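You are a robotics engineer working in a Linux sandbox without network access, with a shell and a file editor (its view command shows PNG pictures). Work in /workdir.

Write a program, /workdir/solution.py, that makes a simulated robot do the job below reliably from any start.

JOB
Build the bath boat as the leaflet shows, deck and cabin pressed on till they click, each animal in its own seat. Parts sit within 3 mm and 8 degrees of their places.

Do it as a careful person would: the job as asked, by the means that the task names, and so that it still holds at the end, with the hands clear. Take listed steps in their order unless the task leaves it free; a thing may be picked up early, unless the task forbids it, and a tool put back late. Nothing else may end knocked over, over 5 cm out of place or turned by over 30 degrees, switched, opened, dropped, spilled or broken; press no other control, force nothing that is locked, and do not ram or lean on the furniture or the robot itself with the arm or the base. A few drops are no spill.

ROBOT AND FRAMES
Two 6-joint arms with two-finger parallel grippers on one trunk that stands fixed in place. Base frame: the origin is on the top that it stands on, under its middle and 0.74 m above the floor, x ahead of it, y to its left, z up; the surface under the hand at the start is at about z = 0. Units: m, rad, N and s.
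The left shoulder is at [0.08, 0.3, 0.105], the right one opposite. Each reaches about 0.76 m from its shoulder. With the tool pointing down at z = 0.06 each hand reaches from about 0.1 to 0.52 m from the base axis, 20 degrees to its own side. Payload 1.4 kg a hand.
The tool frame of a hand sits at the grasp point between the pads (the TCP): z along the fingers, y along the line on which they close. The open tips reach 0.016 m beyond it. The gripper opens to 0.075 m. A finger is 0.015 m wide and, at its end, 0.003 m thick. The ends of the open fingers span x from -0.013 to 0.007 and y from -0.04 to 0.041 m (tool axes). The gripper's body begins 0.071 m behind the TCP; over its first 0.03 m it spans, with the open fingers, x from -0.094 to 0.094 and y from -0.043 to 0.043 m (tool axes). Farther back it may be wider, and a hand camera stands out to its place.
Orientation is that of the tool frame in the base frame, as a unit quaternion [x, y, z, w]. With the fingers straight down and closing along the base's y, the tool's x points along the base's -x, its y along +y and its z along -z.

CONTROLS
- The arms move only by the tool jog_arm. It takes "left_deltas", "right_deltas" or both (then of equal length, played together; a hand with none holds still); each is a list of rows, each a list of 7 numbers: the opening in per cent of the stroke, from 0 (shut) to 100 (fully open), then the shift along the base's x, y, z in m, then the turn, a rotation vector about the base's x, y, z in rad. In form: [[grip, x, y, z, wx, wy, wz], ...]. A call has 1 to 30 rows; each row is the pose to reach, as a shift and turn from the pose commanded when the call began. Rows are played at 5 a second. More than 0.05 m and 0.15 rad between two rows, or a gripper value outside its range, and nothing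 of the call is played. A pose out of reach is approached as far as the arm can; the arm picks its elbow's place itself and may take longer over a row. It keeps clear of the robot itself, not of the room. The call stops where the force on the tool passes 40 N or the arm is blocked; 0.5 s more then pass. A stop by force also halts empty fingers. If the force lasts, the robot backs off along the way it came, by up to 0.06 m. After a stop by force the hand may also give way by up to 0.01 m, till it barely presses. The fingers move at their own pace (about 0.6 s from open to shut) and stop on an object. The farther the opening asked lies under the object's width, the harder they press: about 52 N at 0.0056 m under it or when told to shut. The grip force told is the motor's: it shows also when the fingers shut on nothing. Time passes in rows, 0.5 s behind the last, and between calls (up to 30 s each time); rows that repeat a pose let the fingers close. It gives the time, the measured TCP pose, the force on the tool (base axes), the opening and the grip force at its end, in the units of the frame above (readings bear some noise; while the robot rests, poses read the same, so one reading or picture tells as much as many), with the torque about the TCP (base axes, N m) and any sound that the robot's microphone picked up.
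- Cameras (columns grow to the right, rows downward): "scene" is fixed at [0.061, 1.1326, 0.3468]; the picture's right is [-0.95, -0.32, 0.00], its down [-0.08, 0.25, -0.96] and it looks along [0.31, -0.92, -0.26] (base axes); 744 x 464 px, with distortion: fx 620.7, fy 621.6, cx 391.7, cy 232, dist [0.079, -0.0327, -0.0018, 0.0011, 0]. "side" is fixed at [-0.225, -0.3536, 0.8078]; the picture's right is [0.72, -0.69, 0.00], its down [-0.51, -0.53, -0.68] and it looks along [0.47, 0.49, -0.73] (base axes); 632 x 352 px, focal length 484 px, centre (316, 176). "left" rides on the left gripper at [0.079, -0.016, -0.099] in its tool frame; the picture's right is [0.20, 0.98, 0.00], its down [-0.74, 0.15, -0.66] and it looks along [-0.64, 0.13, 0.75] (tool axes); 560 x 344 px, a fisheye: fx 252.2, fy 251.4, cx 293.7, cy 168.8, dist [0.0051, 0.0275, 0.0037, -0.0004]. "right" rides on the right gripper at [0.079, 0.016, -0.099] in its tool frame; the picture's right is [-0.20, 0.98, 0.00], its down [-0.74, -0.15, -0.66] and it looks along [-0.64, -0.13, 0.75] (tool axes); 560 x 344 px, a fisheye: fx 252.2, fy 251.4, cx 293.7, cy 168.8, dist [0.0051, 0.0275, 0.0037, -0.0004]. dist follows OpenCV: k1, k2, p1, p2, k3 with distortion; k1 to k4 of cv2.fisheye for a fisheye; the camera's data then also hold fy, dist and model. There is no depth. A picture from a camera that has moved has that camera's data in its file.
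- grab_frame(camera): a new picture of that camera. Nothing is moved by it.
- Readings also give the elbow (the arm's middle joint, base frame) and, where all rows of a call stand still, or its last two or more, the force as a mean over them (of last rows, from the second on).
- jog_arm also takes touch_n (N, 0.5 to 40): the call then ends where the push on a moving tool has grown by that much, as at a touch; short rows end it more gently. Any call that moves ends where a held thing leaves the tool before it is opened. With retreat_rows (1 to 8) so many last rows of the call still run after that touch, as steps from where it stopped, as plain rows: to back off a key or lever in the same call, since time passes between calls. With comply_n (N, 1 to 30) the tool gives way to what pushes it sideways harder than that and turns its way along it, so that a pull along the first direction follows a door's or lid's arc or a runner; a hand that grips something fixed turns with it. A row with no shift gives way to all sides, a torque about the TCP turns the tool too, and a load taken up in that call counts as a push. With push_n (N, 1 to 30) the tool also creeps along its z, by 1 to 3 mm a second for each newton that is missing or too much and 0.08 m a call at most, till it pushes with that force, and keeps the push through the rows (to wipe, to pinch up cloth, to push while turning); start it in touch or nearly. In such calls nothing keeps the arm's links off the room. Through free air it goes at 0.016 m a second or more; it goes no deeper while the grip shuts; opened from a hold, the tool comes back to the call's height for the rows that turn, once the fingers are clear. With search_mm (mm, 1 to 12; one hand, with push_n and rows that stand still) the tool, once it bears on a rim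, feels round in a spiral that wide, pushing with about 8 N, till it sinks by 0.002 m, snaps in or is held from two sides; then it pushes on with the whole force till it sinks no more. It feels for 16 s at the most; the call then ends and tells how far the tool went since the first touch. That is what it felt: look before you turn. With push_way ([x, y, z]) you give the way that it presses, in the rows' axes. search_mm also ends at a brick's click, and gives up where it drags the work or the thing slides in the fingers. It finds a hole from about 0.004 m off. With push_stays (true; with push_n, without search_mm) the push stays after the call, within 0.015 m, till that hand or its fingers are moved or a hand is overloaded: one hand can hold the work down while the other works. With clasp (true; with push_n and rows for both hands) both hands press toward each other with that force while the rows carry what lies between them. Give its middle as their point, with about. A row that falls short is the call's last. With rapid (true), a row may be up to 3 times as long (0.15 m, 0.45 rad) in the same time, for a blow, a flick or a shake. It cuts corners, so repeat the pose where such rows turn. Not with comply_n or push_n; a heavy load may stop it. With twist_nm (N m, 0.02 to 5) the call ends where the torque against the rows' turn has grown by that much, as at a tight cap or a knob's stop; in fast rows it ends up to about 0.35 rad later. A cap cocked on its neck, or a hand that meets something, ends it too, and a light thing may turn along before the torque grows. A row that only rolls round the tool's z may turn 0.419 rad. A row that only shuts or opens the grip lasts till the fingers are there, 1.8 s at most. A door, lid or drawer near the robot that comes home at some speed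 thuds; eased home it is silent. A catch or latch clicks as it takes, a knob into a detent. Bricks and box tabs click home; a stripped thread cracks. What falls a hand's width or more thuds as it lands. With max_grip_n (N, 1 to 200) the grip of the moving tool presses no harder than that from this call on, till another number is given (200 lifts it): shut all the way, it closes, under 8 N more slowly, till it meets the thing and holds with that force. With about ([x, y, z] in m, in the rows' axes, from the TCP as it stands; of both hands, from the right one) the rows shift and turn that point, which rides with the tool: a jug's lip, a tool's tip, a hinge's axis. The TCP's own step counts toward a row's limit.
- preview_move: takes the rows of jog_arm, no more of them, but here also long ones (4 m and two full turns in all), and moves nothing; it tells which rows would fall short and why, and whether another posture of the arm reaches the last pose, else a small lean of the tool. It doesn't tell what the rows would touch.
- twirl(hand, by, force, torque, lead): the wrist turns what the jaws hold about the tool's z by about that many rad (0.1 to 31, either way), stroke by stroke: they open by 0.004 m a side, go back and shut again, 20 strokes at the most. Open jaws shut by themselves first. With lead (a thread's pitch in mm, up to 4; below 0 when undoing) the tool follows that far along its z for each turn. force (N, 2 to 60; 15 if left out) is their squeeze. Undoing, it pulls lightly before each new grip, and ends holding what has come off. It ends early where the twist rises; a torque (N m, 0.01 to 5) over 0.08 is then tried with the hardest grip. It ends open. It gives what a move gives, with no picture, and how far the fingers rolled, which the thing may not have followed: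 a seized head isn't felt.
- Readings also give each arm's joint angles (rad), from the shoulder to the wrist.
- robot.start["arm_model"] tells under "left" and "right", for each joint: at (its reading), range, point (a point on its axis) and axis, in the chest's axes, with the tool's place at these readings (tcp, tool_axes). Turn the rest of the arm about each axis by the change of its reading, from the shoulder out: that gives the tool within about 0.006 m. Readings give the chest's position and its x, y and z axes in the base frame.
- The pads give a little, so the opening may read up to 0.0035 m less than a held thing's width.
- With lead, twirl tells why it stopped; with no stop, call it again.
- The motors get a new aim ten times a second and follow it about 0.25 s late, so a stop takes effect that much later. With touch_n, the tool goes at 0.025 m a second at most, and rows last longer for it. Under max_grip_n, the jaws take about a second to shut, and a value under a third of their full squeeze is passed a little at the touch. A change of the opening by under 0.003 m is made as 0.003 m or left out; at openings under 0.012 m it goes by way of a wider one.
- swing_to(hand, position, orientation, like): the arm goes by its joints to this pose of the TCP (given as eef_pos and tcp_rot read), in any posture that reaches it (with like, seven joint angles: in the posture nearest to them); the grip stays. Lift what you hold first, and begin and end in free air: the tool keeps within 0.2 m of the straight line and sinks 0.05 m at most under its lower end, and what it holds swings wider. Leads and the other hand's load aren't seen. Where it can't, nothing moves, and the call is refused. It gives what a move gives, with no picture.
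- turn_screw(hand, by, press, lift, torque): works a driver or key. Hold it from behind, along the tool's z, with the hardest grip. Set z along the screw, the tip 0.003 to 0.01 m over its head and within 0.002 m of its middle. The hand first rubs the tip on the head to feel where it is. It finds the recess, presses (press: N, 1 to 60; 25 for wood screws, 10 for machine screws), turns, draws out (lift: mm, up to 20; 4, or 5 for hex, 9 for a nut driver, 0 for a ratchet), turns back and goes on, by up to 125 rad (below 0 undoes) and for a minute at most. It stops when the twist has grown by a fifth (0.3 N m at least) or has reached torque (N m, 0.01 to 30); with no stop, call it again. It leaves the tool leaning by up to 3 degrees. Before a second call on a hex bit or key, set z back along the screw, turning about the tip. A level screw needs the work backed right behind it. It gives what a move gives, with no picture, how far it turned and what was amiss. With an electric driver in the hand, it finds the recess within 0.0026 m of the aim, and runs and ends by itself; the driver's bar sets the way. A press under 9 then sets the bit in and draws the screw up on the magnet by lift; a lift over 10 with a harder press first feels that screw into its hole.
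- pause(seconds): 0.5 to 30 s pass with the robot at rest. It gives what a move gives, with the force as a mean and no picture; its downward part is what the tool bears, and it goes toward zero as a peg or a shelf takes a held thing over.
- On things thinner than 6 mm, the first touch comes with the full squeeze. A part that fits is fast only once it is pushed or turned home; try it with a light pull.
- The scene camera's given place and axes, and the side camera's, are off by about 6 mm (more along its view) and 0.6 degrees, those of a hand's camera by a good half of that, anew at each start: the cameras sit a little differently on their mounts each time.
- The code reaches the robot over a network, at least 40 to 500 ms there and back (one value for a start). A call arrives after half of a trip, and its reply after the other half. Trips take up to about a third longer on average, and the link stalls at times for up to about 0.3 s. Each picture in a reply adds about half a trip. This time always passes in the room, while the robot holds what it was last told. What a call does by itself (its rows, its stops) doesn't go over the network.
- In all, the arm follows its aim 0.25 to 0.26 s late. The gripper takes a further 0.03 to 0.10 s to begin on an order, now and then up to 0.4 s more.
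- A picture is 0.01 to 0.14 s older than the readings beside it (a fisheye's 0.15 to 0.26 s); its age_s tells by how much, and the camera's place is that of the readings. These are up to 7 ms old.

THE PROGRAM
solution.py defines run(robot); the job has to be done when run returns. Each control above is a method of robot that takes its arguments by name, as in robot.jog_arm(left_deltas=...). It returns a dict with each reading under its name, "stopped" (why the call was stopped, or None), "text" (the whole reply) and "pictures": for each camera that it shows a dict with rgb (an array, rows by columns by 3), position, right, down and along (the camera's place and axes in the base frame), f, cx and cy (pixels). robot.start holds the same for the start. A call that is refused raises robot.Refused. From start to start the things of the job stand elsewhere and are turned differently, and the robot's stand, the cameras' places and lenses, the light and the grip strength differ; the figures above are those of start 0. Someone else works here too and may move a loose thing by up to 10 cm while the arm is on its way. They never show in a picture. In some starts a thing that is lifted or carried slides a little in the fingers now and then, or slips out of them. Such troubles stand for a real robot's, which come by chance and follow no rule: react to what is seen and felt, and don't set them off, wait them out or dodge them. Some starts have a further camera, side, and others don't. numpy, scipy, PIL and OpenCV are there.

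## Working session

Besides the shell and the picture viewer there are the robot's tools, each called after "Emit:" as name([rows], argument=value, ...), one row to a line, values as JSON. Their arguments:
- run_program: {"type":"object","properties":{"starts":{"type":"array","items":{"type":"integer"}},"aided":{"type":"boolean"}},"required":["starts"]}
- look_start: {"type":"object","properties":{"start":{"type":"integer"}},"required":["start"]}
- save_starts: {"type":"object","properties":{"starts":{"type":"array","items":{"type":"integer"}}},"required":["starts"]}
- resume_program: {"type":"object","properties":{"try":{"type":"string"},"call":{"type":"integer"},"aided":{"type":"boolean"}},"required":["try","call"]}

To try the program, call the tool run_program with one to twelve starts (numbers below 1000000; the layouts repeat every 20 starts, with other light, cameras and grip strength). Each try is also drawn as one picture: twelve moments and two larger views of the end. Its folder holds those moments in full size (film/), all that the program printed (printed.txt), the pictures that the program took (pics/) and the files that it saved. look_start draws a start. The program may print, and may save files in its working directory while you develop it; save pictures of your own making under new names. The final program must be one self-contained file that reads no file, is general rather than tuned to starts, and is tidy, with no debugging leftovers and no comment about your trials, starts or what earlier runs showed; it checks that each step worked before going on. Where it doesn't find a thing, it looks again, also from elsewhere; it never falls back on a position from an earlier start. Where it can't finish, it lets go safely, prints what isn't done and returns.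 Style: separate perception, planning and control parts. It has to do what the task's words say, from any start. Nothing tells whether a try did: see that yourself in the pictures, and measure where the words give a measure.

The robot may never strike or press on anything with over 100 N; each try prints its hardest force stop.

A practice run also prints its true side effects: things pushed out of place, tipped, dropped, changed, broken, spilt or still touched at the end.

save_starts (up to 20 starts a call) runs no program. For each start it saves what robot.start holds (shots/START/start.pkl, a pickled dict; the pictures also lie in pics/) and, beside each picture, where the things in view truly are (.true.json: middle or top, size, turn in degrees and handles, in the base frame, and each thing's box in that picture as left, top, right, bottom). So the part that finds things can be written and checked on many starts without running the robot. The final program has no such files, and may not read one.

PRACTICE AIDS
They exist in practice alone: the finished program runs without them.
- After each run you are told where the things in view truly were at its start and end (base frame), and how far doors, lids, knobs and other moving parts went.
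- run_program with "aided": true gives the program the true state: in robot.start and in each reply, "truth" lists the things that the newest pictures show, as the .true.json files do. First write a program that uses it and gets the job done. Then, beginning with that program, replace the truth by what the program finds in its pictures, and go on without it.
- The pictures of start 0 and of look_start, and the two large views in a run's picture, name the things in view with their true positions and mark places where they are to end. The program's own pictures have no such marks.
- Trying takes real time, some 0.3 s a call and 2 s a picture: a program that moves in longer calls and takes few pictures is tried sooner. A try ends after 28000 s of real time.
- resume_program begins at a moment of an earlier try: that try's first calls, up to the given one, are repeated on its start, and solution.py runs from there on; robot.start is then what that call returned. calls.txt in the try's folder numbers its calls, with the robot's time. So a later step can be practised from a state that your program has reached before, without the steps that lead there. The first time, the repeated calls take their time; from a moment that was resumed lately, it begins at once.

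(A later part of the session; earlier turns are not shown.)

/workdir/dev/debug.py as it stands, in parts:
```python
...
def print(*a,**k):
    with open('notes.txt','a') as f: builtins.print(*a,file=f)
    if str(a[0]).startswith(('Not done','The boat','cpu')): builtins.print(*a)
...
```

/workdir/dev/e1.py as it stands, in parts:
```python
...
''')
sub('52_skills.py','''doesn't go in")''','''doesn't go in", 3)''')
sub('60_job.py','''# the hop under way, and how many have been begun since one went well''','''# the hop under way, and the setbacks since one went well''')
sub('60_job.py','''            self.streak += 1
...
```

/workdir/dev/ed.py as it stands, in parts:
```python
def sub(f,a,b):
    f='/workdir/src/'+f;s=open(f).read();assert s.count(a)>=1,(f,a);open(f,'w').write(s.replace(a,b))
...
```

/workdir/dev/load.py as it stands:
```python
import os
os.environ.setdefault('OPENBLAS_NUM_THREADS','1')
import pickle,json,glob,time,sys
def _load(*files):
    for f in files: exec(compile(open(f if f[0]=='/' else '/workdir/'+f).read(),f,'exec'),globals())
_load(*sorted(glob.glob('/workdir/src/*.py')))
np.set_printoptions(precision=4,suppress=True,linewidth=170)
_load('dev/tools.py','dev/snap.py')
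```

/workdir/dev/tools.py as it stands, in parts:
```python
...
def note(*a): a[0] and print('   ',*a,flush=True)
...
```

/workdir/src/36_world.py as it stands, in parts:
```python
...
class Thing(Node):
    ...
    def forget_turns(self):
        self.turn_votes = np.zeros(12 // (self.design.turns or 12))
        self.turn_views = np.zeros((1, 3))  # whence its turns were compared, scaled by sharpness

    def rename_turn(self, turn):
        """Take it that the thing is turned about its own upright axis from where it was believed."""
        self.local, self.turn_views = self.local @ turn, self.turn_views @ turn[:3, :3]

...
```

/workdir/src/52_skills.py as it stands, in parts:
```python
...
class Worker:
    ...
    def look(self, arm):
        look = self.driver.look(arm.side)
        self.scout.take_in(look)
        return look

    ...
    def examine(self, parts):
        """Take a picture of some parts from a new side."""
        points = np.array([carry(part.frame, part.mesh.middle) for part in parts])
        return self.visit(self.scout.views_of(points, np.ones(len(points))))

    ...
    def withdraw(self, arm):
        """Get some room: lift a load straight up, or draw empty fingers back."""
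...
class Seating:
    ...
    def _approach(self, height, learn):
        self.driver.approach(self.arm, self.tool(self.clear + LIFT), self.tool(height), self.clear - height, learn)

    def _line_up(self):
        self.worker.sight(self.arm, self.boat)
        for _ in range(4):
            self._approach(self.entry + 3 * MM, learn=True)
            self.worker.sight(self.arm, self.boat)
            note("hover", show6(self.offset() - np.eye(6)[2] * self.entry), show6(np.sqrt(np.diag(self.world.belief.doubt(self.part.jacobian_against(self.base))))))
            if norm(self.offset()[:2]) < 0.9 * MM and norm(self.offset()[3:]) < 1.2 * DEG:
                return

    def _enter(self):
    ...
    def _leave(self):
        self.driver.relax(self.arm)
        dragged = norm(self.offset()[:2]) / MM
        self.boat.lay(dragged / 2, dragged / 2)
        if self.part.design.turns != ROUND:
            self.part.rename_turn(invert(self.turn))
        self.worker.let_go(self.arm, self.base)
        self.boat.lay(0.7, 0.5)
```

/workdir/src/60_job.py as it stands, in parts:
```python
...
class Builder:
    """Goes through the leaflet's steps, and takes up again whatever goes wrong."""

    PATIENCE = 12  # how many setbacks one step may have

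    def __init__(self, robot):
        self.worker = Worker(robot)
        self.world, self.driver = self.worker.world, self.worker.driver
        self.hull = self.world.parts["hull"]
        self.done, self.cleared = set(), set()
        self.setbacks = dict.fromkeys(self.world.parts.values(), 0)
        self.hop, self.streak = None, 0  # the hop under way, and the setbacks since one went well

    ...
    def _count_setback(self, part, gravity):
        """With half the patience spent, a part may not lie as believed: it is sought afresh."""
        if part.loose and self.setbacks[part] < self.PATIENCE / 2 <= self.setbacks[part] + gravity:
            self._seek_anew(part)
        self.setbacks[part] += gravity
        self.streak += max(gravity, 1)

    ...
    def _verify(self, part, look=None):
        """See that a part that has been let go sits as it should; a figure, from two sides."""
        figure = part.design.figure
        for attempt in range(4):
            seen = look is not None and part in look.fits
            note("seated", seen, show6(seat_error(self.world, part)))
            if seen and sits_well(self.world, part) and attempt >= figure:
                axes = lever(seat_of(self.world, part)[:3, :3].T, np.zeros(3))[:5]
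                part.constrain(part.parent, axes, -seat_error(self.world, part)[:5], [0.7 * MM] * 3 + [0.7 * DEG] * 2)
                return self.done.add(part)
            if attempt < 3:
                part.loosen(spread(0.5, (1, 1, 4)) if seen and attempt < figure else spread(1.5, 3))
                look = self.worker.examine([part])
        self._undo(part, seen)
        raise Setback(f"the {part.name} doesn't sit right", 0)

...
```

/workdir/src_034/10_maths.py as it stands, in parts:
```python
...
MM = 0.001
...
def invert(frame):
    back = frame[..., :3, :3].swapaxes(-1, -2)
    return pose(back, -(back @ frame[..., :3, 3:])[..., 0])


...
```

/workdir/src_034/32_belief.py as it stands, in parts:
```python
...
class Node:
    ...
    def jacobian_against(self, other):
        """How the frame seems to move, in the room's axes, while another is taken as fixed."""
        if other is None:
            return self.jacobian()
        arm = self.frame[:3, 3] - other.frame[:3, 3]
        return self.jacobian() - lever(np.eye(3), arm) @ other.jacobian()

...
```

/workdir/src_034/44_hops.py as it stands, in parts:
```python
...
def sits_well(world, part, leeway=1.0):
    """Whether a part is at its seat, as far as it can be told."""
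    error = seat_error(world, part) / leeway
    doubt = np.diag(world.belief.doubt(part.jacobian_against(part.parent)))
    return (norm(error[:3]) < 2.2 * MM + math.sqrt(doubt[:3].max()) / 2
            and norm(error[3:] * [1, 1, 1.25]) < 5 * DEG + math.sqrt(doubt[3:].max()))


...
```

```bash
cd /workdir; grep -n "forget_turns\|votes" src/*.py; cat src/36_world.py
```

```text
src/34_fit.py:46:    def table_votes(self, points):
src/35_detect.py:66:def leaflet_votes(backdrop, frames):
src/35_detect.py:84:    def votes(frames):
src/35_detect.py:85:        return sum(leaflet_votes(backdrop, frames) for backdrop in backdrops)
src/35_detect.py:89:    frame, score = anneal(votes, frames, root(spread((50, 50, 0), (0, 0, 10))), crowd=250)
src/35_detect.py:90:    return frame if score > 0.3 + (0.3 if believed is None else 1.05 * votes(believed[None])[0]) else None
src/35_detect.py:225:        self.votes = np.zeros(x.shape)
src/35_detect.py:231:        self.votes += backdrop.table_votes(self.points) * np.minimum(-gap[..., 2] / norm(gap) ** 3, 5)
src/35_detect.py:232:        top = largest_patch(ndimage.binary_opening(self.votes > 0.1, np.ones((3, 3))))
src/36_world.py:75:        self.forget_turns()
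src/36_world.py:77:    def forget_turns(self):
src/36_world.py:78:        self.turn_votes = np.zeros(12 // (self.design.turns or 12))
src/36_world.py:388:        turns = pose(rot_z(np.arange(len(thing.turn_votes)) * 30 * DEG))
src/36_world.py:392:        thing.turn_votes += (scores - scores.max()) / (fit.size + 500)
src/36_world.py:394:        best = np.argmax(thing.turn_votes + 0.005 * np.eye(len(turns))[0])
src/36_world.py:397:        note("turn", thing.name, best, thing.turn_votes.round(3))
src/36_world.py:399:        thing.turn_votes = np.roll(thing.turn_votes, -best)
src/36_world.py:479:        thing.forget_turns()
# ======================================================================================
# Perception: the world as the cameras show it
# ======================================================================================

MOUNT_DOUBT = spread(3.5, 0.35)  # how far a hand's camera may sit from its given place


def joints_read(sign, angles, position):
    """The joints as read, sharpened by the finer reading of the tool's position."""
    joints = np.delete(angles, 2)
    frames = link_frames(sign, joints)
    moves = joint_twists(sign, frames)[:3]
    gap = position - frames[6, :3, 3]
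    return joints + moves.T @ np.linalg.solve(moves @ moves.T + 0.02 * np.eye(3), gap)


def table_colour(view):
    """The bluest of the pale colours that cover much of the work zone."""
    pixels = np.stack(np.meshgrid(np.arange(0, view.width, 5), np.arange(0, view.height, 5)), -1)
    colours = cv2.blur(view.rgb, (5, 5))[::5, ::5]
    ground = ground_points(view, view.rays(pixels) @ view.pose[:3, :3].T, 0)
    colours = colours[view.shows(pixels) & in_work_zone(ground) & (colours.mean(-1) > 45)]
    tints = colour_features(colours / 128)[:, :2]
    blueness = tints[:, 1] - tints[:, 0]
    company = cKDTree(tints).query_ball_point(tints, 0.006, return_length=True) * (blueness < 0.2)
    tint = tints[np.argmax(np.where(company > 0.25 * company.max(), blueness, -1))]
    for _ in range(8):
        alike = norm(tints - tint) < 0.012
        tint = tints[alike].mean(0)
    return colours[alike].mean(0) / colours[alike].mean() * np.percentile(colours[alike].mean(1), 60)


class Camera(Node):
    def __init__(self, belief, picture, arm=None):
        seen_from = View(picture).pose
        if arm is None:
            super().__init__(belief, None, seen_from, spread(8, 0.7))
        else:
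            self.mount = invert(ideal_tool(arm.sign, arm.joints)) @ seen_from
            super().__init__(belief, arm, self.mount, MOUNT_DOUBT)
        self.white, self.pictures, self.view = None, 0, None

    def doubt_at(self, point):
        """How far off a thing at this point may seem, from the doubt about the camera alone."""
        return self.belief.doubt(lever(np.eye(3), point - self.frame[:3, 3]) @ self.jacobian())

    def develop(self, picture):
        self.view = view = View(picture)
        if self.parent is not None:
            arm = self.parent
            joints = ideal_joints(arm.sign, view.pose @ invert(self.mount))
            if np.all(np.abs(joints - arm.joints) < 0.1):
                arm.read(joints, arm.drive)
        view.pose = self.frame
        if self.white is None:
            self.white = table_colour(view)
        view.colour = view.rgb / self.white
        self.pictures += 1
        return view


class Thing(Node):
    """A part: loose on the table, held by an arm, or sitting on another part."""

    def __init__(self, belief, design):
        super().__init__(belief, None, np.eye(4), spread(0, 0))
        self.design, self.name, self.mesh = design, design.name, design.mesh
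        self.found = False
        self.touched = False  # whether a hand, or what it holds, may be moving it
        self.stray = 0.0  # how far from its last place it is sought lying anyhow, if it is lost
        self.dislike = dict.fromkeys(SIDES, 0.0)  # for each arm and grasp, how badly it and its like have done
        self.taken_from = np.eye(4)  # where it was last picked up
        self.denials = 0  # how many pictures in a row have spoken against it
        self.repeats = 0  # how many pictures have shown it sitting in the fingers as it does now
        self.forget_turns()

    def forget_turns(self):
        self.turn_votes = np.zeros(12 // (self.design.turns or 12))
        self.turn_views = np.zeros((1, 3))  # whence its turns were compared, scaled by sharpness

    def rename_turn(self, turn):
        """Take it that the thing is turned about its own upright axis from where it was believed."""
        self.local, self.turn_views = self.local @ turn, self.turn_views @ turn[:3, :3]

    @property
    def root(self):
        return self.parent.root if isinstance(self.parent, Thing) else self

    @property
    def loose(self):
        return self.found and self.parent is None

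    @property
    def held(self):
        return isinstance(self.parent, ArmModel)

    @property
    def seated(self):
        return isinstance(self.parent, Thing)

    @property
    def upright(self):
        return self.frame[2, 2] > 0.97

    @property
    def rest(self):
        """The steady way to lie on the table that is most like the way in which it lies, or last lay."""
        frame = self.taken_from if self.held else self.frame
        return self.mesh.rests[np.argmax(self.mesh.rests[:, 2, :3] @ frame[2, :3])]

    @property
    def bottom(self):
        return carry(self.frame, self.mesh.corners)[:, 2].min()

    @property
    def perched(self):
        """Whether it lies loose on another part."""
        return self.loose and self.bottom > 3 * MM

    @property
    def footprint(self):
        points = carry(self.frame, self.mesh.corners)
        return points[points[:, 2] < points[:, 2].min() + 3 * MM, :2]

    def engulfs(self, other):
        """Whether another thing is believed to be, to a good part, inside this one."""
        points = carry(invert(self.frame) @ other.frame, other.mesh.dots(3 * MM))
        return np.mean(self.mesh.distance(points) == 0) > 0.05

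    def play(self, millimetres, degrees):
        """The covariance of a chance movement, which keeps an upright thing on the table."""
        if self.held:
            arm = lever(self.parent.frame[:3, :3], self.frame[:3, 3] - self.parent.frame[:3, 3])
            return arm @ spread(millimetres * np.array([1, 0.1, 1]), degrees * np.array([0.3, 1.5, 0.3])) @ arm.T
        if self.loose and not self.touched and self.frame[2, 2] > 0.999 and abs(self.frame[2, 3]) < 1 * MM:
            return spread((millimetres, millimetres, 0), (0, 0, degrees))
        return spread(millimetres, degrees)

    def lay(self, millimetres, degrees):
        """Take it that the thing has come to rest upright on the table."""
        self.hand_to(None, 0)
        kept = np.eye(len(self.belief.cov))[self.span] * np.array([[1, 1, 0, 0, 0, 1]]).T
        self.belief.restate(self.span, kept, lying(millimetres, degrees))
        self.local = pose(rot_z(heading(self.local)), self.local[:3, 3] * [1, 1, 0])
        self.touched = False

    def lose(self):
        self.hand_to(None, 0)
        self.found, self.touched, self.stray = False, False, 0.14


@dataclasses.dataclass(eq=False)
class Guess:
    """Something that has been sighted, but not often or well enough to be relied on."""

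    mesh: Mesh
    frame: np.ndarray
    evidence: float = 0.0
    best: float = 0.0


@functools.lru_cache(4)
def joined(members):
    """One mesh for several parts, given as pairs of a mesh and its flattened pose in the first."""
    def moved(kind):
        return [placed(solid, np.reshape(at, (4, 4))[:3, :3], np.reshape(at, (4, 4))[:3, 3] / MM)
                for mesh, at in members for solid in getattr(mesh, kind)]
    return members[0][0] if len(members) == 1 else Mesh(moved("solids"), moved("vague"))


class World:
    """The arms, the cameras and the things, kept up to date from readings and pictures."""

    def __init__(self, start):
        self.belief = Belief()
        self.arms = {side: ArmModel(self.belief, side, self.joints_in(start, side), start[side + "_width"])
                     for side in SIDES}
        self.cameras = {name: Camera(self.belief, picture, self.arms.get(name))
                        for name, picture in start["pictures"].items()}
        self.parts = {design.name: Thing(self.belief, design) for design in STEPS}
        self.leaflet = Thing(self.belief, LEAFLET)
        self.table, self.guesses = TableMap(), []
        self.leaflet_views, self.recent = [], []  # the latest backdrops, while something is sought

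    @staticmethod
    def joints_in(reply, side):
        return joints_read(SIDES[side], reply[side + "_joint angles"], reply[side + "_eef_pos"])

    def read(self, reply, commands):
        for side, arm in self.arms.items():
            joints = self.joints_in(reply, side)
            arm.read(joints, np.clip((commands[side] - joints) / 0.005, -1, 1))
            arm.width = reply[side + "_width"]

    def other(self, arm):
        return next(other for other in self.arms.values() if other is not arm)

    @property
    def things(self):
        return [thing for thing in (self.leaflet, *self.parts.values()) if thing.root.found]

    @property
    def missing(self):
        return [part for part in self.parts.values() if not part.found]

    def before_wall(self, points):
        """How far points lie on this side of the wall behind the leaflet."""
        if not self.leaflet.found:
            return np.ones(points.shape[:-1])
        return WALL_GAP - (points - self.leaflet.frame[:3, 3]) @ rot_z(heading(self.leaflet.frame))[:, 0]

    def may_hold_parts(self, points):
        return in_work_zone(points) & (self.before_wall(points) > -0.02)

    def may_hold(self, part, points):
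        """Which points a lost part may have got to."""
        near = norm((points - part.frame[:3, 3])[..., :2]) < part.stray + part.mesh.radius
        return near & self.may_hold_parts(points)

    def group(self, root):
        return [root] + [part for part in self.parts.values() if part.root is root and part is not root]

    def whole_mesh(self, root):
        """The mesh of a part together with all that sits on it."""
        back = invert(root.frame)
        return joined(tuple((part.mesh, tuple((back @ part.frame).round(3).ravel() + 0.0))
                            for part in self.group(root)))

    def bodies(self, without=()):
        """Every known body as a mesh with its frame; leaving out an arm leaves out its fingers."""
        bodies = [(thing.mesh, thing.frame) for thing in self.things if thing not in without]
        for arm in self.arms.values():
            bodies += [*zip(LINKS, arm.links), (PALM, arm.frame)]
            bodies += [(mesh, arm.frame @ shift(y=sign * arm.width / 2))
                       for mesh, sign in zip(FINGERS, BOTH) if arm not in without]
        return bodies + [(POST, np.eye(4))]

    def observe(self, name, picture):
        """Take in a picture. Returns the fit of each thing that it bears out."""
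        look = Look(self, self.cameras[name], picture)
        self._forget_a_little(look.camera)
        if look.camera.pictures <= 8 and name in SIDES and self.arms[name].held is None:
            look.calibrate_mount()
        if not self.leaflet.found or sum(camera.pictures for camera in self.cameras.values()) < 10:
            self._find_leaflet(look.view)
        else:
            self.leaflet_views = []
        look.track()
        if self.missing:
            look.search()
        if not self.missing:
            self.recent = []
        self.guesses = [guess for guess in self.guesses if guess.evidence > 0 and self.missing]
        return look

    def _find_leaflet(self, view):
        """Place the leaflet by the latest views together: one alone often shows too little of it."""
        leaflet = self.leaflet
        self.leaflet_views = self.leaflet_views[-8:] + [Backdrop(view, self.bodies([leaflet]))]
        frame = find_leaflet(self.leaflet_views, leaflet.frame if leaflet.found else None)
        if frame is not None:
            leaflet.put(None, frame, lying(20, 4))
            leaflet.found = True

    def _forget_a_little(self, camera):
        """Keep the belief open to correction, most of all while it rests on few pictures."""
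        share = 0.015 + 0.15 / camera.pictures
        if camera.parent is not None:
            span = camera.parent.span
            self.belief.cov[span, span] += np.diag(share * ArmModel.DOUBT) ** 2
        for part in self.parts.values():
            if part.loose:
                part.loosen(part.play(0.15 + 3 * share, 0.1 + 3 * share))


def seat_of(world, part):
    return world.parts[part.design.base].frame @ shift(*np.array(part.design.seat) * MM)


class Look:
    """The work on one picture."""

    def __init__(self, world, camera, picture):
        self.world, self.camera, self.belief = world, camera, world.belief
        self.view = camera.develop(picture)
        self.fits = {}  # the things that the picture bears out
        self.denied = []  # the things that should show well, and don't
        self.rough = {}  # where things roughly show, in the camera's frame

    def calibrate_mount(self):
        """Find how a hand's camera sits, from the empty fingers that it shows."""
        arm = self.camera.parent
        jacobian = Node.jacobian_against(arm, self.camera)
        others, mesh, prior = self.world.bodies([arm]), gripper_mesh(round(arm.width, 4)), self.belief.doubt(jacobian)
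        fit = Fit(self.view, others, mesh, arm.frame, prior)
        moves = [np.eye(4)] + [align(self.view, others, [(mesh, arm.frame)], prior + MOUNT_DOUBT) for _ in range(3)]
        rival = max((Fit(self.view, others, mesh, arm.frame, prior + MOUNT_DOUBT, move @ arm.frame, (9, 6, 4, 3, 2))
                     for move in moves), key=lambda fit: fit.support)
        if rival.support > max(fit.support + 0.06, 0.35):
            note("mount", round(fit.support, 2), round(rival.support, 2), show6(rival.step))
            self.camera.loosen(MOUNT_DOUBT)
            fit = rival
        if fit.support > 0.35:
            self._update(jacobian, fit)

    def track(self):
        """Fit every known thing in view; give up those that are plainly no longer there."""
        world = self.world
        sizes = {thing: self._size(thing) for thing in world.things}
        seen = sorted((thing for thing in sizes if sizes[thing] > 70),
                      key=lambda thing: (thing is world.leaflet, -sizes[thing]))
        self._align([thing for thing in seen if thing.root.loose and thing is not world.leaflet][:6])
        for root in dict.fromkeys(thing.root for thing in seen):
            members = [thing for thing in seen if thing.root is root]
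            if self._follow(members[0]) or root is not world.leaflet and self._recover(root, members[0]):
                root.denials = 0
                for thing in members[1:]:
                    thing.denials = 0 if self._follow(thing) else thing.denials + (thing in self.denied)
            elif root.loose and not root.touched and root.denials > 2:
                root.lose()

    def _align(self, things):
        """If the camera's own pose is in doubt, first find roughly where all things show."""
        if len(things) > 1:
            first, prior = things[0], self._prior(things[0])
            if blur(self.view, first.mesh, first.frame, prior)[1] > 2:
                move = align(self.view, self.world.bodies(things),
                             [(thing.mesh, thing.frame) for thing in things], prior)
                self.rough = {thing: invert(self.view.pose) @ move @ thing.frame for thing in things}

    def _size(self, thing):
        _, _, shown, size = sighting(self.view, self.world.bodies([thing]), thing.mesh, thing.frame)
        return size * (shown[:INNER_POINTS].mean() > 0.15)

    def _prior(self, thing):
        return self.belief.doubt(thing.jacobian_against(self.camera))

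    def _update(self, jacobian, fit, weight=1.0):
        self.belief.update(jacobian, *(weight * term for term in fit.measurement()))
        self.view.pose = self.camera.frame

    def _follow(self, thing):
        """Fit a thing where it is believed to be."""
        others = self.world.bodies([thing])
        guess = self.view.pose @ self.rough[thing] if thing in self.rough else None
        fit = Fit(self.view, others, thing.mesh, thing.frame, self._prior(thing), guess)
        if guess is not None and not fit.good:
            fit = Fit(self.view, others, thing.mesh, thing.frame, fit.prior)
        if thing.root.held or thing.root.touched:
            fit = self._allow_for_shift(thing, fit)
        if fit.size > 250 and fit.fill > 0.1 and fit.shown > 0.5:
            fit = self._compare_turns(thing, fit)
        if fit.good:
            same_view = thing.parent is not None and thing.parent is self.camera.parent
            thing.repeats = (thing.repeats + 1) * same_view
            self._update(thing.jacobian_against(self.camera), fit, max(thing.repeats, 1) ** -2.0)
            self.fits[thing] = fit
        elif fit.plain:
            self.denied.append(thing)
        return fit.good

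    def _allow_for_shift(self, thing, fit):
        """Loosen a thing that is being handled if the picture says that it has shifted."""
        root = thing.root
        if any(other.root is root for other in self.fits):
            return fit
        play = root.play(2.5, min(4, 0.25 / root.mesh.radius))
        arm = lever(np.eye(3), thing.frame[:3, 3] - root.frame[:3, 3])
        wide = Fit(self.view, fit.others, thing.mesh, thing.frame, fit.prior + arm @ play @ arm.T,
                   fit.frame, (6, 3, 2))
        odds = wide.evidence(wide.prior) - wide.evidence(fit.prior)
        note("shift" if odds > 2 else "", thing.name, round(odds, 1), round(fit.support, 2), round(wide.support, 2), show6(wide.step))
        gain = 0.06 if thing.mesh.mirrors else -0.02  # what a mirror shows is easily taken for its edges
        if not wide.good or wide.support < fit.support + gain or odds < (8 if root.held else 2):
            return fit
        root.loosen(play)
        root.repeats = 0
        return wide

    def _compare_turns(self, thing, fit):
        """A small part's outline says little about the way it faces: let its paints decide."""
        eye = unit(carry(invert(thing.frame), self.view.pose[:3, 3])) * fit.scale
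        if (thing.design.turns == ROUND or thing.mesh.radius > 0.05
                or np.max(thing.turn_views @ eye) > 0.85 * fit.scale ** 2):
            return fit
        axis = np.r_[0, 0, 0, thing.frame[:3, 2]]
        doubt = thing.play(1.5, 0) + np.outer(axis, axis) * (12 * DEG) ** 2
        turns = pose(rot_z(np.arange(len(thing.turn_votes)) * 30 * DEG))
        rivals = [Fit(self.view, fit.others, thing.mesh, frame, fit.prior + doubt, frame, (3, 2))
                  for frame in fit.frame @ turns]
        scores = np.array([rival.painted() + 0.5 * fit.size * rival.support for rival in rivals])
        thing.turn_votes += (scores - scores.max()) / (fit.size + 500)
        thing.turn_views = np.r_[thing.turn_views, [eye]]
        best = np.argmax(thing.turn_votes + 0.005 * np.eye(len(turns))[0])
        if best == 0 or not rivals[best].good:
            return fit
        note("turn", thing.name, best, thing.turn_votes.round(3))
        thing.rename_turn(turns[best])
        thing.turn_votes = np.roll(thing.turn_votes, -best)
        thing.loosen(doubt)
        return Fit(self.view, fit.others, thing.mesh, thing.frame, self._prior(thing), rivals[best].frame)

    def _recover(self, root, largest):
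        """Fit a thing, with all that sits on it, that has shifted a little."""
        play = root.play(6, min(12, 0.5 / root.mesh.radius))
        others, mesh = self.world.bodies(self.world.group(root)), self.world.whole_mesh(root)
        fit = Fit(self.view, others, mesh, root.frame, self._prior(root) + play)
        if not fit.good or fit.shown < 0.3 or fit.support < 0.35:
            if largest in self.denied and (fit.plain or largest is root):
                root.denials += 1 + (fit.size > 2000) + 2 * (fit.fill < 0)
            return False
        note("recovered", root.name, show6(fit.step))
        root.loosen(play)
        root.repeats = 0
        self._update(root.jacobian_against(self.camera), fit)
        self.fits[largest] = fit
        self.denied = [thing for thing in self.denied if thing is not largest]
        return True

    def search(self):
        """Look for the missing parts, and believe in those that have been sighted well enough."""
        world = self.world
        bodies, unsighted = world.bodies(), list(world.guesses)
        for fit in self._finds(bodies):
            part = next((part for part in world.missing if world.whole_mesh(part) is fit.mesh), None)
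            fallen = part is not None and part.stray > 0
            guess = self._add_sighting(fit, 0.015 if fallen else 0.045)
            needed = 2.2 if fallen or fit.mesh.mirrors else 1.2
            unsighted = [other for other in unsighted if other is not guess]
            if part and self.camera.parent and guess.evidence > needed and fit.weight > 0.5:
                self._adopt(part, fit)
                world.guesses.remove(guess)
        for guess in unsighted:
            _, _, shown, size = sighting(self.view, bodies, guess.mesh, guess.frame)
            guess.evidence -= (shown.mean() > 0.8) * min(size / 500, 1)

    def _finds(self, bodies):
        """Yield fits of what the known bodies don't account for: upright, or anyhow near where it was lost."""
        world, backdrop = self.world, Backdrop(self.view, bodies)
        world.table.take_in(backdrop)
        fallen = [part for part in world.missing if part.stray]
        meshes = dict.fromkeys(world.whole_mesh(part) for part in world.parts.values() if part.parent is None)
        for fit in Search(backdrop, world.may_hold_parts, self.camera.doubt_at).finds(meshes):
            if not any(world.may_hold(part, fit.frame[:3, 3]) for part in fallen if world.whole_mesh(part) is fit.mesh):
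                yield fit
        if fallen:
            parts = [part for part in world.parts.values() if part.root.loose]
            supports = [(part.mesh, part.frame) for part in parts]
            world.recent = world.recent[-3:] + [Backdrop(self.view, world.bodies(parts))]
            world.recent[-1].add(supports, bare=False)
        for part in fallen:
            part.stray += 0.01
            seats = [seat_of(world, part) for base in parts if base.name == part.design.base]
            search = FallenSearch(world.recent, Relief(supports), seats, functools.partial(world.may_hold, part),
                                  self.camera.doubt_at)
            yield from search.finds([world.whole_mesh(part)])

    def _add_sighting(self, fit, reach):
        """Add a sighting to the guess that it agrees with, or to a new one."""
        def apart(guess):
            return norm(carry(guess.frame - fit.frame, fit.mesh.middle)) + (guess.mesh is not fit.mesh)

        guess = min(self.world.guesses, key=apart, default=None)
        if guess is None or apart(guess) > reach:
            guess = Guess(fit.mesh, fit.frame)
            self.world.guesses.append(guess)
        guess.evidence += fit.weight
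        if fit.weight >= guess.best:
            guess.frame, guess.best = fit.frame, fit.weight
        return guess

    def _adopt(self, thing, fit):
        """Bring a newly found thing into the belief."""
        seen = unrolled(thing.mesh, fit.frame) if thing.design.rolls else fit.frame
        upright = not thing.stray or standing(seen)
        frame = pose(rot_z(heading(seen)), seen[:3, 3] * [1, 1, 0]) if upright else seen
        thing.put(None, frame, lying(30, 20) if upright else spread((10, 10, 2.5), 8))
        thing.found, thing.denials = True, 0
        thing.forget_turns()
        self.fits[thing] = Fit(self.view, self.world.bodies(self.world.group(thing)), fit.mesh, frame,
                               self._prior(thing), seen, (3, 2))
        self._update(thing.jacobian_against(self.camera), self.fits[thing])
        for other in self.world.parts.values():
            if other is not thing and other.loose and not thing.stray and thing.engulfs(other):
                note("mistaken", other.name, "for", thing.name)
                other.found = False
```

```bash
cd /workdir; ls runs | tail -30 | tr '\n' ' '; echo; grep -h " turn " runs/04[345]*/notes.txt | grep -E "lion|fox|giraffe|mast" | head -40; cat dev/t81.py; cat dev/chk.py
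```

```text
034_start202 034_start203 034_start204 034_start205 035_start200 035_start204 036_start200 037_start200 038_start200 039_start200 040_start200 041_start200 043_start226 043_start227 043_start228 043_start229 043_start230 043_start231 044_start232 044_start233 044_start234 044_start235 044_start236 044_start237 045_start10003 045_start238 045_start239 045_start52001 045_start77002 045_start91017 
    turn mast 10 [-0.044 -0.091 -0.157 -0.178 -0.195 -0.213 -0.198 -0.156 -0.106 -0.06   0.    -0.009]
    turn giraffe 1 [-0.029  0.    -0.03  -0.053 -0.134 -0.203 -0.092 -0.073 -0.067 -0.074 -0.024 -0.039]
    turn giraffe 9 [-0.112 -0.197 -0.252 -0.35  -0.428 -0.292 -0.218 -0.18  -0.104 -0.024 -0.042 -0.105]
    turn fox 11 [-0.016 -0.106 -0.224 -0.262 -0.201 -0.083 -0.05  -0.055 -0.049 -0.055 -0.056  0.   ]
    turn fox 7 [-0.144 -0.169 -0.146 -0.114 -0.055 -0.036 -0.002  0.    -0.013 -0.048 -0.066 -0.132]
    turn giraffe 6 [-0.03  -0.029 -0.058 -0.057 -0.055 -0.004  0.    -0.09  -0.136 -0.092 -0.09  -0.069]
    turn mast 2 [-0.056 -0.04  -0.002 -0.184 -0.307 -0.34  -0.315 -0.343 -0.357 -0.354 -0.299 -0.201]
    turn giraffe 6 [-0.029 -0.048 -0.07  -0.117 -0.189 -0.005  0.    -0.022 -0.04  -0.04  -0.044 -0.032]
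    turn fox 1 [-0.007  0.    -0.026 -0.034 -0.059 -0.091 -0.108 -0.131 -0.19  -0.15  -0.069 -0.018]
    turn mast 4 [-0.179 -0.146 -0.145 -0.155  0.    -0.001 -0.118 -0.204 -0.215 -0.246 -0.251 -0.225]
    turn fox 4 [-0.114 -0.099 -0.093 -0.079  0.    -0.145 -0.194 -0.246 -0.289 -0.238 -0.169 -0.149]
    turn giraffe 1 [-0.013  0.    -0.059 -0.05  -0.03  -0.022 -0.021 -0.019 -0.036 -0.06  -0.095 -0.031]
    turn fox 6 [-0.011 -0.006 -0.035 -0.05  -0.087 -0.013  0.    -0.048 -0.209 -0.17  -0.086 -0.062]
    turn mast 8 [-0.011 -0.043 -0.04  -0.023 -0.    -0.    -0.    -0.     0.    -0.    -0.    -0.   ]
    turn mast 4 [-0.2   -0.265 -0.287 -0.161 -0.011 -0.347 -0.405 -0.376 -0.368 -0.353 -0.285 -0.201]
    turn giraffe 3 [-0.085 -0.117 -0.121 -0.    -0.004 -0.144 -0.2   -0.165 -0.131 -0.086 -0.052 -0.086]
    turn giraffe 6 [-0.133 -0.189 -0.186 -0.2   -0.217 -0.158  0.    -0.319 -0.378 -0.319 -0.27  -0.189]
    turn fox 8 [-0.299 -0.202 -0.112 -0.067 -0.023 -0.003 -0.004 -0.004  0.    -0.009 -0.08  -0.213]
    turn fox 10 [-0.05  -0.123 -0.309 -0.488 -0.646 -0.547 -0.453 -0.284 -0.133 -0.047 -0.004 -0.006]
    turn mast 6 [-0.261 -0.19  -0.138 -0.106 -0.135 -0.005  0.    -0.214 -0.21  -0.22  -0.258 -0.269]
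    turn lion 7 [-0.217 -0.484 -0.789 -0.753 -0.669 -0.488 -0.002  0.    -0.437 -0.761 -0.559 -0.428]
    turn giraffe 9 [-0.072 -0.105 -0.18  -0.122 -0.097 -0.061 -0.038 -0.032 -0.028  0.    -0.001 -0.034]
    turn fox 11 [-0.023 -0.048 -0.032 -0.057 -0.072 -0.116 -0.213 -0.326 -0.161 -0.063 -0.009  0.   ]
    turn fox 3 [-0.008 -0.005 -0.001  0.    -0.001 -0.024 -0.106 -0.144 -0.11  -0.101 -0.025 -0.015]
    turn lion 6 [-0.234 -0.23  -0.629 -0.694 -0.629 -0.058  0.    -0.01  -0.54  -0.728 -0.544 -0.231]
    turn giraffe 5 [-0.197 -0.256 -0.324 -0.322 -0.053  0.    -0.172 -0.163 -0.176 -0.169 -0.102 -0.075]
    turn giraffe 8 [-0.275 -0.226 -0.128 -0.16  -0.179 -0.165 -0.206 -0.199  0.    -0.145 -0.362 -0.356]
    turn fox 7 [-0.308 -0.257 -0.107 -0.064 -0.007 -0.001 -0.002  0.    -0.001 -0.002 -0.053 -0.146]
from load import *
rows=[]
for d in sorted(sum((glob.glob('/workdir/runs/%s_start*'%b) for b in sys.argv[1:]),[])):
    r=os.path.basename(d)
    if 'built' not in open(d+'/printed.txt').read(): print(r,'not built');continue
    ns=snaps(r);T={}
    for n in ns[-4:]:
        w,cam,pic,truth=snap(r,n);T.update(true_frames(truth or []))
    out=[]
    for name in ('mast','lion','giraffe','fox'):
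        if name not in T or 'hull' not in T: out.append('-');continue
        p=w.parts[name];e=invert(T['hull']@nominal_frame(p.design))@T[name];b=seat_error(w,p)[5]/DEG
        rows.append((name,heading(e)/DEG,b));out.append('%s %5.1f/%5.1f (%.1f)'%(name[:3],heading(e)/DEG,b,norm(e[:2,3])/MM))
    print(r,' | '.join(out))
for name in ('mast','lion','giraffe','fox'):
    a=np.array([r[1:] for r in rows if r[0]==name]);print(name,'true mean %.1f sd %.1f max %.1f; believed-true mean %.1f sd %.1f'%(a[:,0].mean(),a[:,0].std(),abs(a[:,0]).max(),(a[:,1]-a[:,0]).mean(),(a[:,1]-a[:,0]).std()))
# chk.py BATCH : true final errors of each part against the hull, from the aided log, and the setbacks
from load import *
import collections,re
for d in sorted(glob.glob('/workdir/runs/%s*'%sys.argv[1])):
    if not os.path.exists(d+'/notes.txt'): continue
    lines=[l.strip() for l in open(d+'/notes.txt') if l.startswith(('At the','The ','Not done','cpu'))]
    print(os.path.basename(d),'|',' '.join('%s%s'%(l,'x%d'%c if c>1 else '') for l,c in collections.Counter(lines).items()))
```

```bash
cd /workdir; cat > dev/t101.py <<'EOF'
import glob,sys,collections
c=collections.Counter()
for f in sorted(sum((glob.glob('/workdir/runs/%s_start*/notes.txt'%b) for b in sys.argv[1:]),[])):
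    cur=None;seq=''
    for l in open(f):
        t=l.split()
        if not t: continue
        if t[0]=='==':
            if seq and cur in('lion','fox','giraffe','mast'): c[cur,seq]+=1
            cur=t[1];seq=''
        if t[0]=='seated': seq+=t[1][0]
    if seq: c[cur,seq]+=1
for k in sorted(c): print(k,c[k])
EOF
python3 dev/t101.py 043 044 045 030 031 032 033; cat src/26_job.py; grep -n "def sits_well" -A12 src/*.py
```

```text
('fox', 'TT') 30
('fox', 'TTT') 2
('fox', 'TTTT') 4
('giraffe', 'FTTT') 1
('giraffe', 'TT') 31
('giraffe', 'TTFT') 1
('giraffe', 'TTT') 2
('giraffe', 'TTTT') 3
('lion', 'TT') 32
('lion', 'TTTT') 2
('mast', 'TFTT') 1
('mast', 'TT') 32
# ======================================================================================
# Models: the job
# ======================================================================================

ROUND = 0


@dataclasses.dataclass(eq=False)
class Design:
    """A part as the leaflet shows it. Lengths are in mm."""

    name: str
    mesh: Mesh
    base: str = None  # the part that takes it
    seat: tuple = (0, 0, 0)  # where it sits on that part
    entry: float = 0  # how far over its seat it meets that part, if it is out of line
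    turns: int = 1  # in how many ways it can be turned in its seat
    clicks: bool = False
    rolls: bool = False  # whether it is a wheel on an axle along its y

    @property
    def figure(self):
        """Whether it has to face one way in a round seat that doesn't guide it."""
        return self.turns == 1 and self.base is not None and not self.clicks


FUNNEL = funnel_mesh()
STEPS = [
    Design("hull", hull_mesh()),
    Design("ballast", ballast_mesh(), "hull", (9.1, 0, 4.1), 6, 2),
    Design("wheel", wheel_mesh(), "hull", (-107.6, 0, 7.1), 13, 2, rolls=True),
    Design("deck", deck_mesh(), "hull", (0, 0, 35), 5, clicks=True),
    Design("hood", hood_mesh(), "deck", (-107.1, 0, 9.3), 14, 2),
    Design("cabin", cabin_mesh(), "deck", (-38.2, 0, 9.3), 10, 2, clicks=True),
    Design("roof", roof_mesh(), "cabin", (0, 0, 26.8), 6.6, 2),
    Design("aft funnel", FUNNEL, "roof", (-22.1, 0, 10.8), 12.4, ROUND),
    Design("fore funnel", FUNNEL, "roof", (22.1, 0, 10.8), 12.4, ROUND),
    Design("mast", mast_mesh(), "roof", (0, 0, 10.8), 12.4),
    Design("lifebuoy", lifebuoy_mesh(), "deck", (107, 0, 9.3), 16, ROUND),
    Design("lion", lion_mesh(), "deck", (*SEATS["lion"], 9.3), 6.7),
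    Design("giraffe", giraffe_mesh(), "deck", (*SEATS["giraffe"], 9.3), 6.7),
    Design("fox", fox_mesh(), "deck", (*SEATS["fox"], 9.3), 6.7),
]
LEAFLET = Design("leaflet", leaflet_mesh())

src/44_hops.py:17:def sits_well(world, part, leeway=1.0):
src/44_hops.py-18-    """Whether a part is at its seat, as far as it can be told."""
src/44_hops.py-19-    error = seat_error(world, part) / leeway
src/44_hops.py-20-    doubt = np.diag(world.belief.doubt(part.jacobian_against(part.parent)))
src/44_hops.py-21-    return (norm(error[:3]) < 2.2 * MM + math.sqrt(doubt[:3].max()) / 2
src/44_hops.py-22-            and norm(error[3:] * [1, 1, 1.25]) < 5 * DEG + math.sqrt(doubt[3:].max()))
src/44_hops.py-23-
src/44_hops.py-24-
src/44_hops.py-25-def raised(frames, height):
src/44_hops.py-26-    return shift(z=height) @ frames
src/44_hops.py-27-
src/44_hops.py-28-
src/44_hops.py-29-def backed(tools, distance):
```

```bash
cd /workdir/dev; cp -r ../src ../src_045; cat > e140.py <<'EOF'
from ed import *
sub('52_skills.py','''        for _ in range(4):
            self._approach(self.entry + 3 * MM, learn=True)
''','''        for _ in range(4):
            if self._in_doubt():
                note("in doubt", self.part.name)
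                self.worker.withdraw(self.arm)
                self.worker.examine([self.part])
            self._approach(self.entry + 3 * MM, learn=True)
''')
sub('52_skills.py','''    def _line_up(self):
''','''    def _in_doubt(self):
        """Whether the hand's own pictures leave it open if the part is over its seat."""
        doubt = self.world.belief.doubt(self.part.jacobian_against(self.base))
        return np.diag(doubt)[:2].max() > (0.9 * MM) ** 2

    def _line_up(self):
''')
sub('52_skills.py','''            self.part.rename_turn(invert(self.turn))
''','''            self.part.rename_turn(invert(self.turn))
        if self.part.design.figure:
            self.part.forget_turns()
''')
sub('60_job.py','''    PATIENCE = 12  # how many setbacks one step may have
''','''    PATIENCE = 18  # how many setbacks one step may have
    SUSPICION = 6  # after so many, a part may not lie as believed
''')
sub('60_job.py','''        """With half the patience spent, a part may not lie as believed: it is sought afresh."""
        if part.loose and self.setbacks[part] < self.PATIENCE / 2 <= self.setbacks[part] + gravity:
''','''        if part.loose and self.setbacks[part] % self.SUSPICION + gravity >= self.SUSPICION:
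''')
sub('60_job.py','''        figure = part.design.figure
        for attempt in range(4):
            seen = look is not None and part in look.fits
''','''        views_due = 1 + part.design.figure
        for attempt in range(4):
            seen = look is not None and part in look.fits
            views_due -= seen
''')
sub('60_job.py','''sits_well(self.world, part) and attempt >= figure:''','''views_due <= 0 and sits_well(self.world, part):''')
sub('60_job.py','''if seen and attempt < figure else''','''if seen and views_due > 0 else''')
EOF
PYTHONPATH=. python3 e140.py; diff -r ../src_045 ../src; python3 build.py; grep -n "def views_of" -A40 ../src/46_scout.py
```

```text
diff -r ../src_045/52_skills.py ../src/52_skills.py
240a241,245
>     def _in_doubt(self):
>         """Whether the hand's own pictures leave it open if the part is over its seat."""
>         doubt = self.world.belief.doubt(self.part.jacobian_against(self.base))
>         return np.diag(doubt)[:2].max() > (0.9 * MM) ** 2
> 
243a249,252
>             if self._in_doubt():
>                 note("in doubt", self.part.name)
>                 self.worker.withdraw(self.arm)
>                 self.worker.examine([self.part])
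279a289,290
>         if self.part.design.figure:
>             self.part.forget_turns()
diff -r ../src_045/60_job.py ../src/60_job.py
9c9,10
<     PATIENCE = 12  # how many setbacks one step may have
---
>     PATIENCE = 18  # how many setbacks one step may have
>     SUSPICION = 6  # after so many, a part may not lie as believed
48,49c49
<         """With half the patience spent, a part may not lie as believed: it is sought afresh."""
<         if part.loose and self.setbacks[part] < self.PATIENCE / 2 <= self.setbacks[part] + gravity:
---
>         if part.loose and self.setbacks[part] % self.SUSPICION + gravity >= self.SUSPICION:
116c116
<         figure = part.design.figure
---
>         views_due = 1 + part.design.figure
118a119
>             views_due -= seen
120c121
<             if seen and sits_well(self.world, part) and attempt >= figure:
---
>             if seen and views_due <= 0 and sits_well(self.world, part):
125c126
<                 part.loosen(spread(0.5, (1, 1, 4)) if seen and attempt < figure else spread(1.5, 3))
---
>                 part.loosen(spread(0.5, (1, 1, 4)) if seen and views_due > 0 else spread(1.5, 3))
3529 lines
74:    def views_of(self, points, weights, arms=None):
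75-        """Arms with postures from which weighted points show well, each with its worth, best first."""
76-        views = []
77-        for arm in arms or [arm for arm in self.world.arms.values() if arm.held is None]:
78-            camera = self.world.cameras[arm.side]
79-            joints = random_postures(1500, (-2.4, -0.5, 0.7, -0.2, -0.5, -1.8), (2.4, 0.9, 2.2, 0.8, 0.5, 1.8))
80-            tools = arm.links_at(joints)[:, 6]
81-            level = np.abs(tools[:, 2, 3] - SAFE_HEIGHT - 0.08) < 0.06
82-            joints, eyes = joints[level], tools[level] @ camera.local
83-            seen, novelty = carry(invert(eyes), points), norm(eyes[:, None, :3, 3] - self.eyes[-4:]).min(1)
84-            fingers = Backdrop(camera.view, [(gripper_mesh(STROKE), camera.view.pose @ invert(camera.local))])
85-            worth = (self._sharpness(camera.view, seen) * fingers.locate(seen)[2]) @ weights
86-            worth *= np.minimum(novelty / 0.1, 1) / (1 + 0.6 * norm((joints - arm.joints) * JOINT_PACE))
87-            best = np.argsort(-worth)[:60]
88-            best = best[in_the_clear(self.world, Room.as_it_is(self.world, arm), joints[best])]
89-            views += [(worth[k], arm, joints[k]) for k in best]
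90-        return sorted(views, key=lambda view: -view[0])
```

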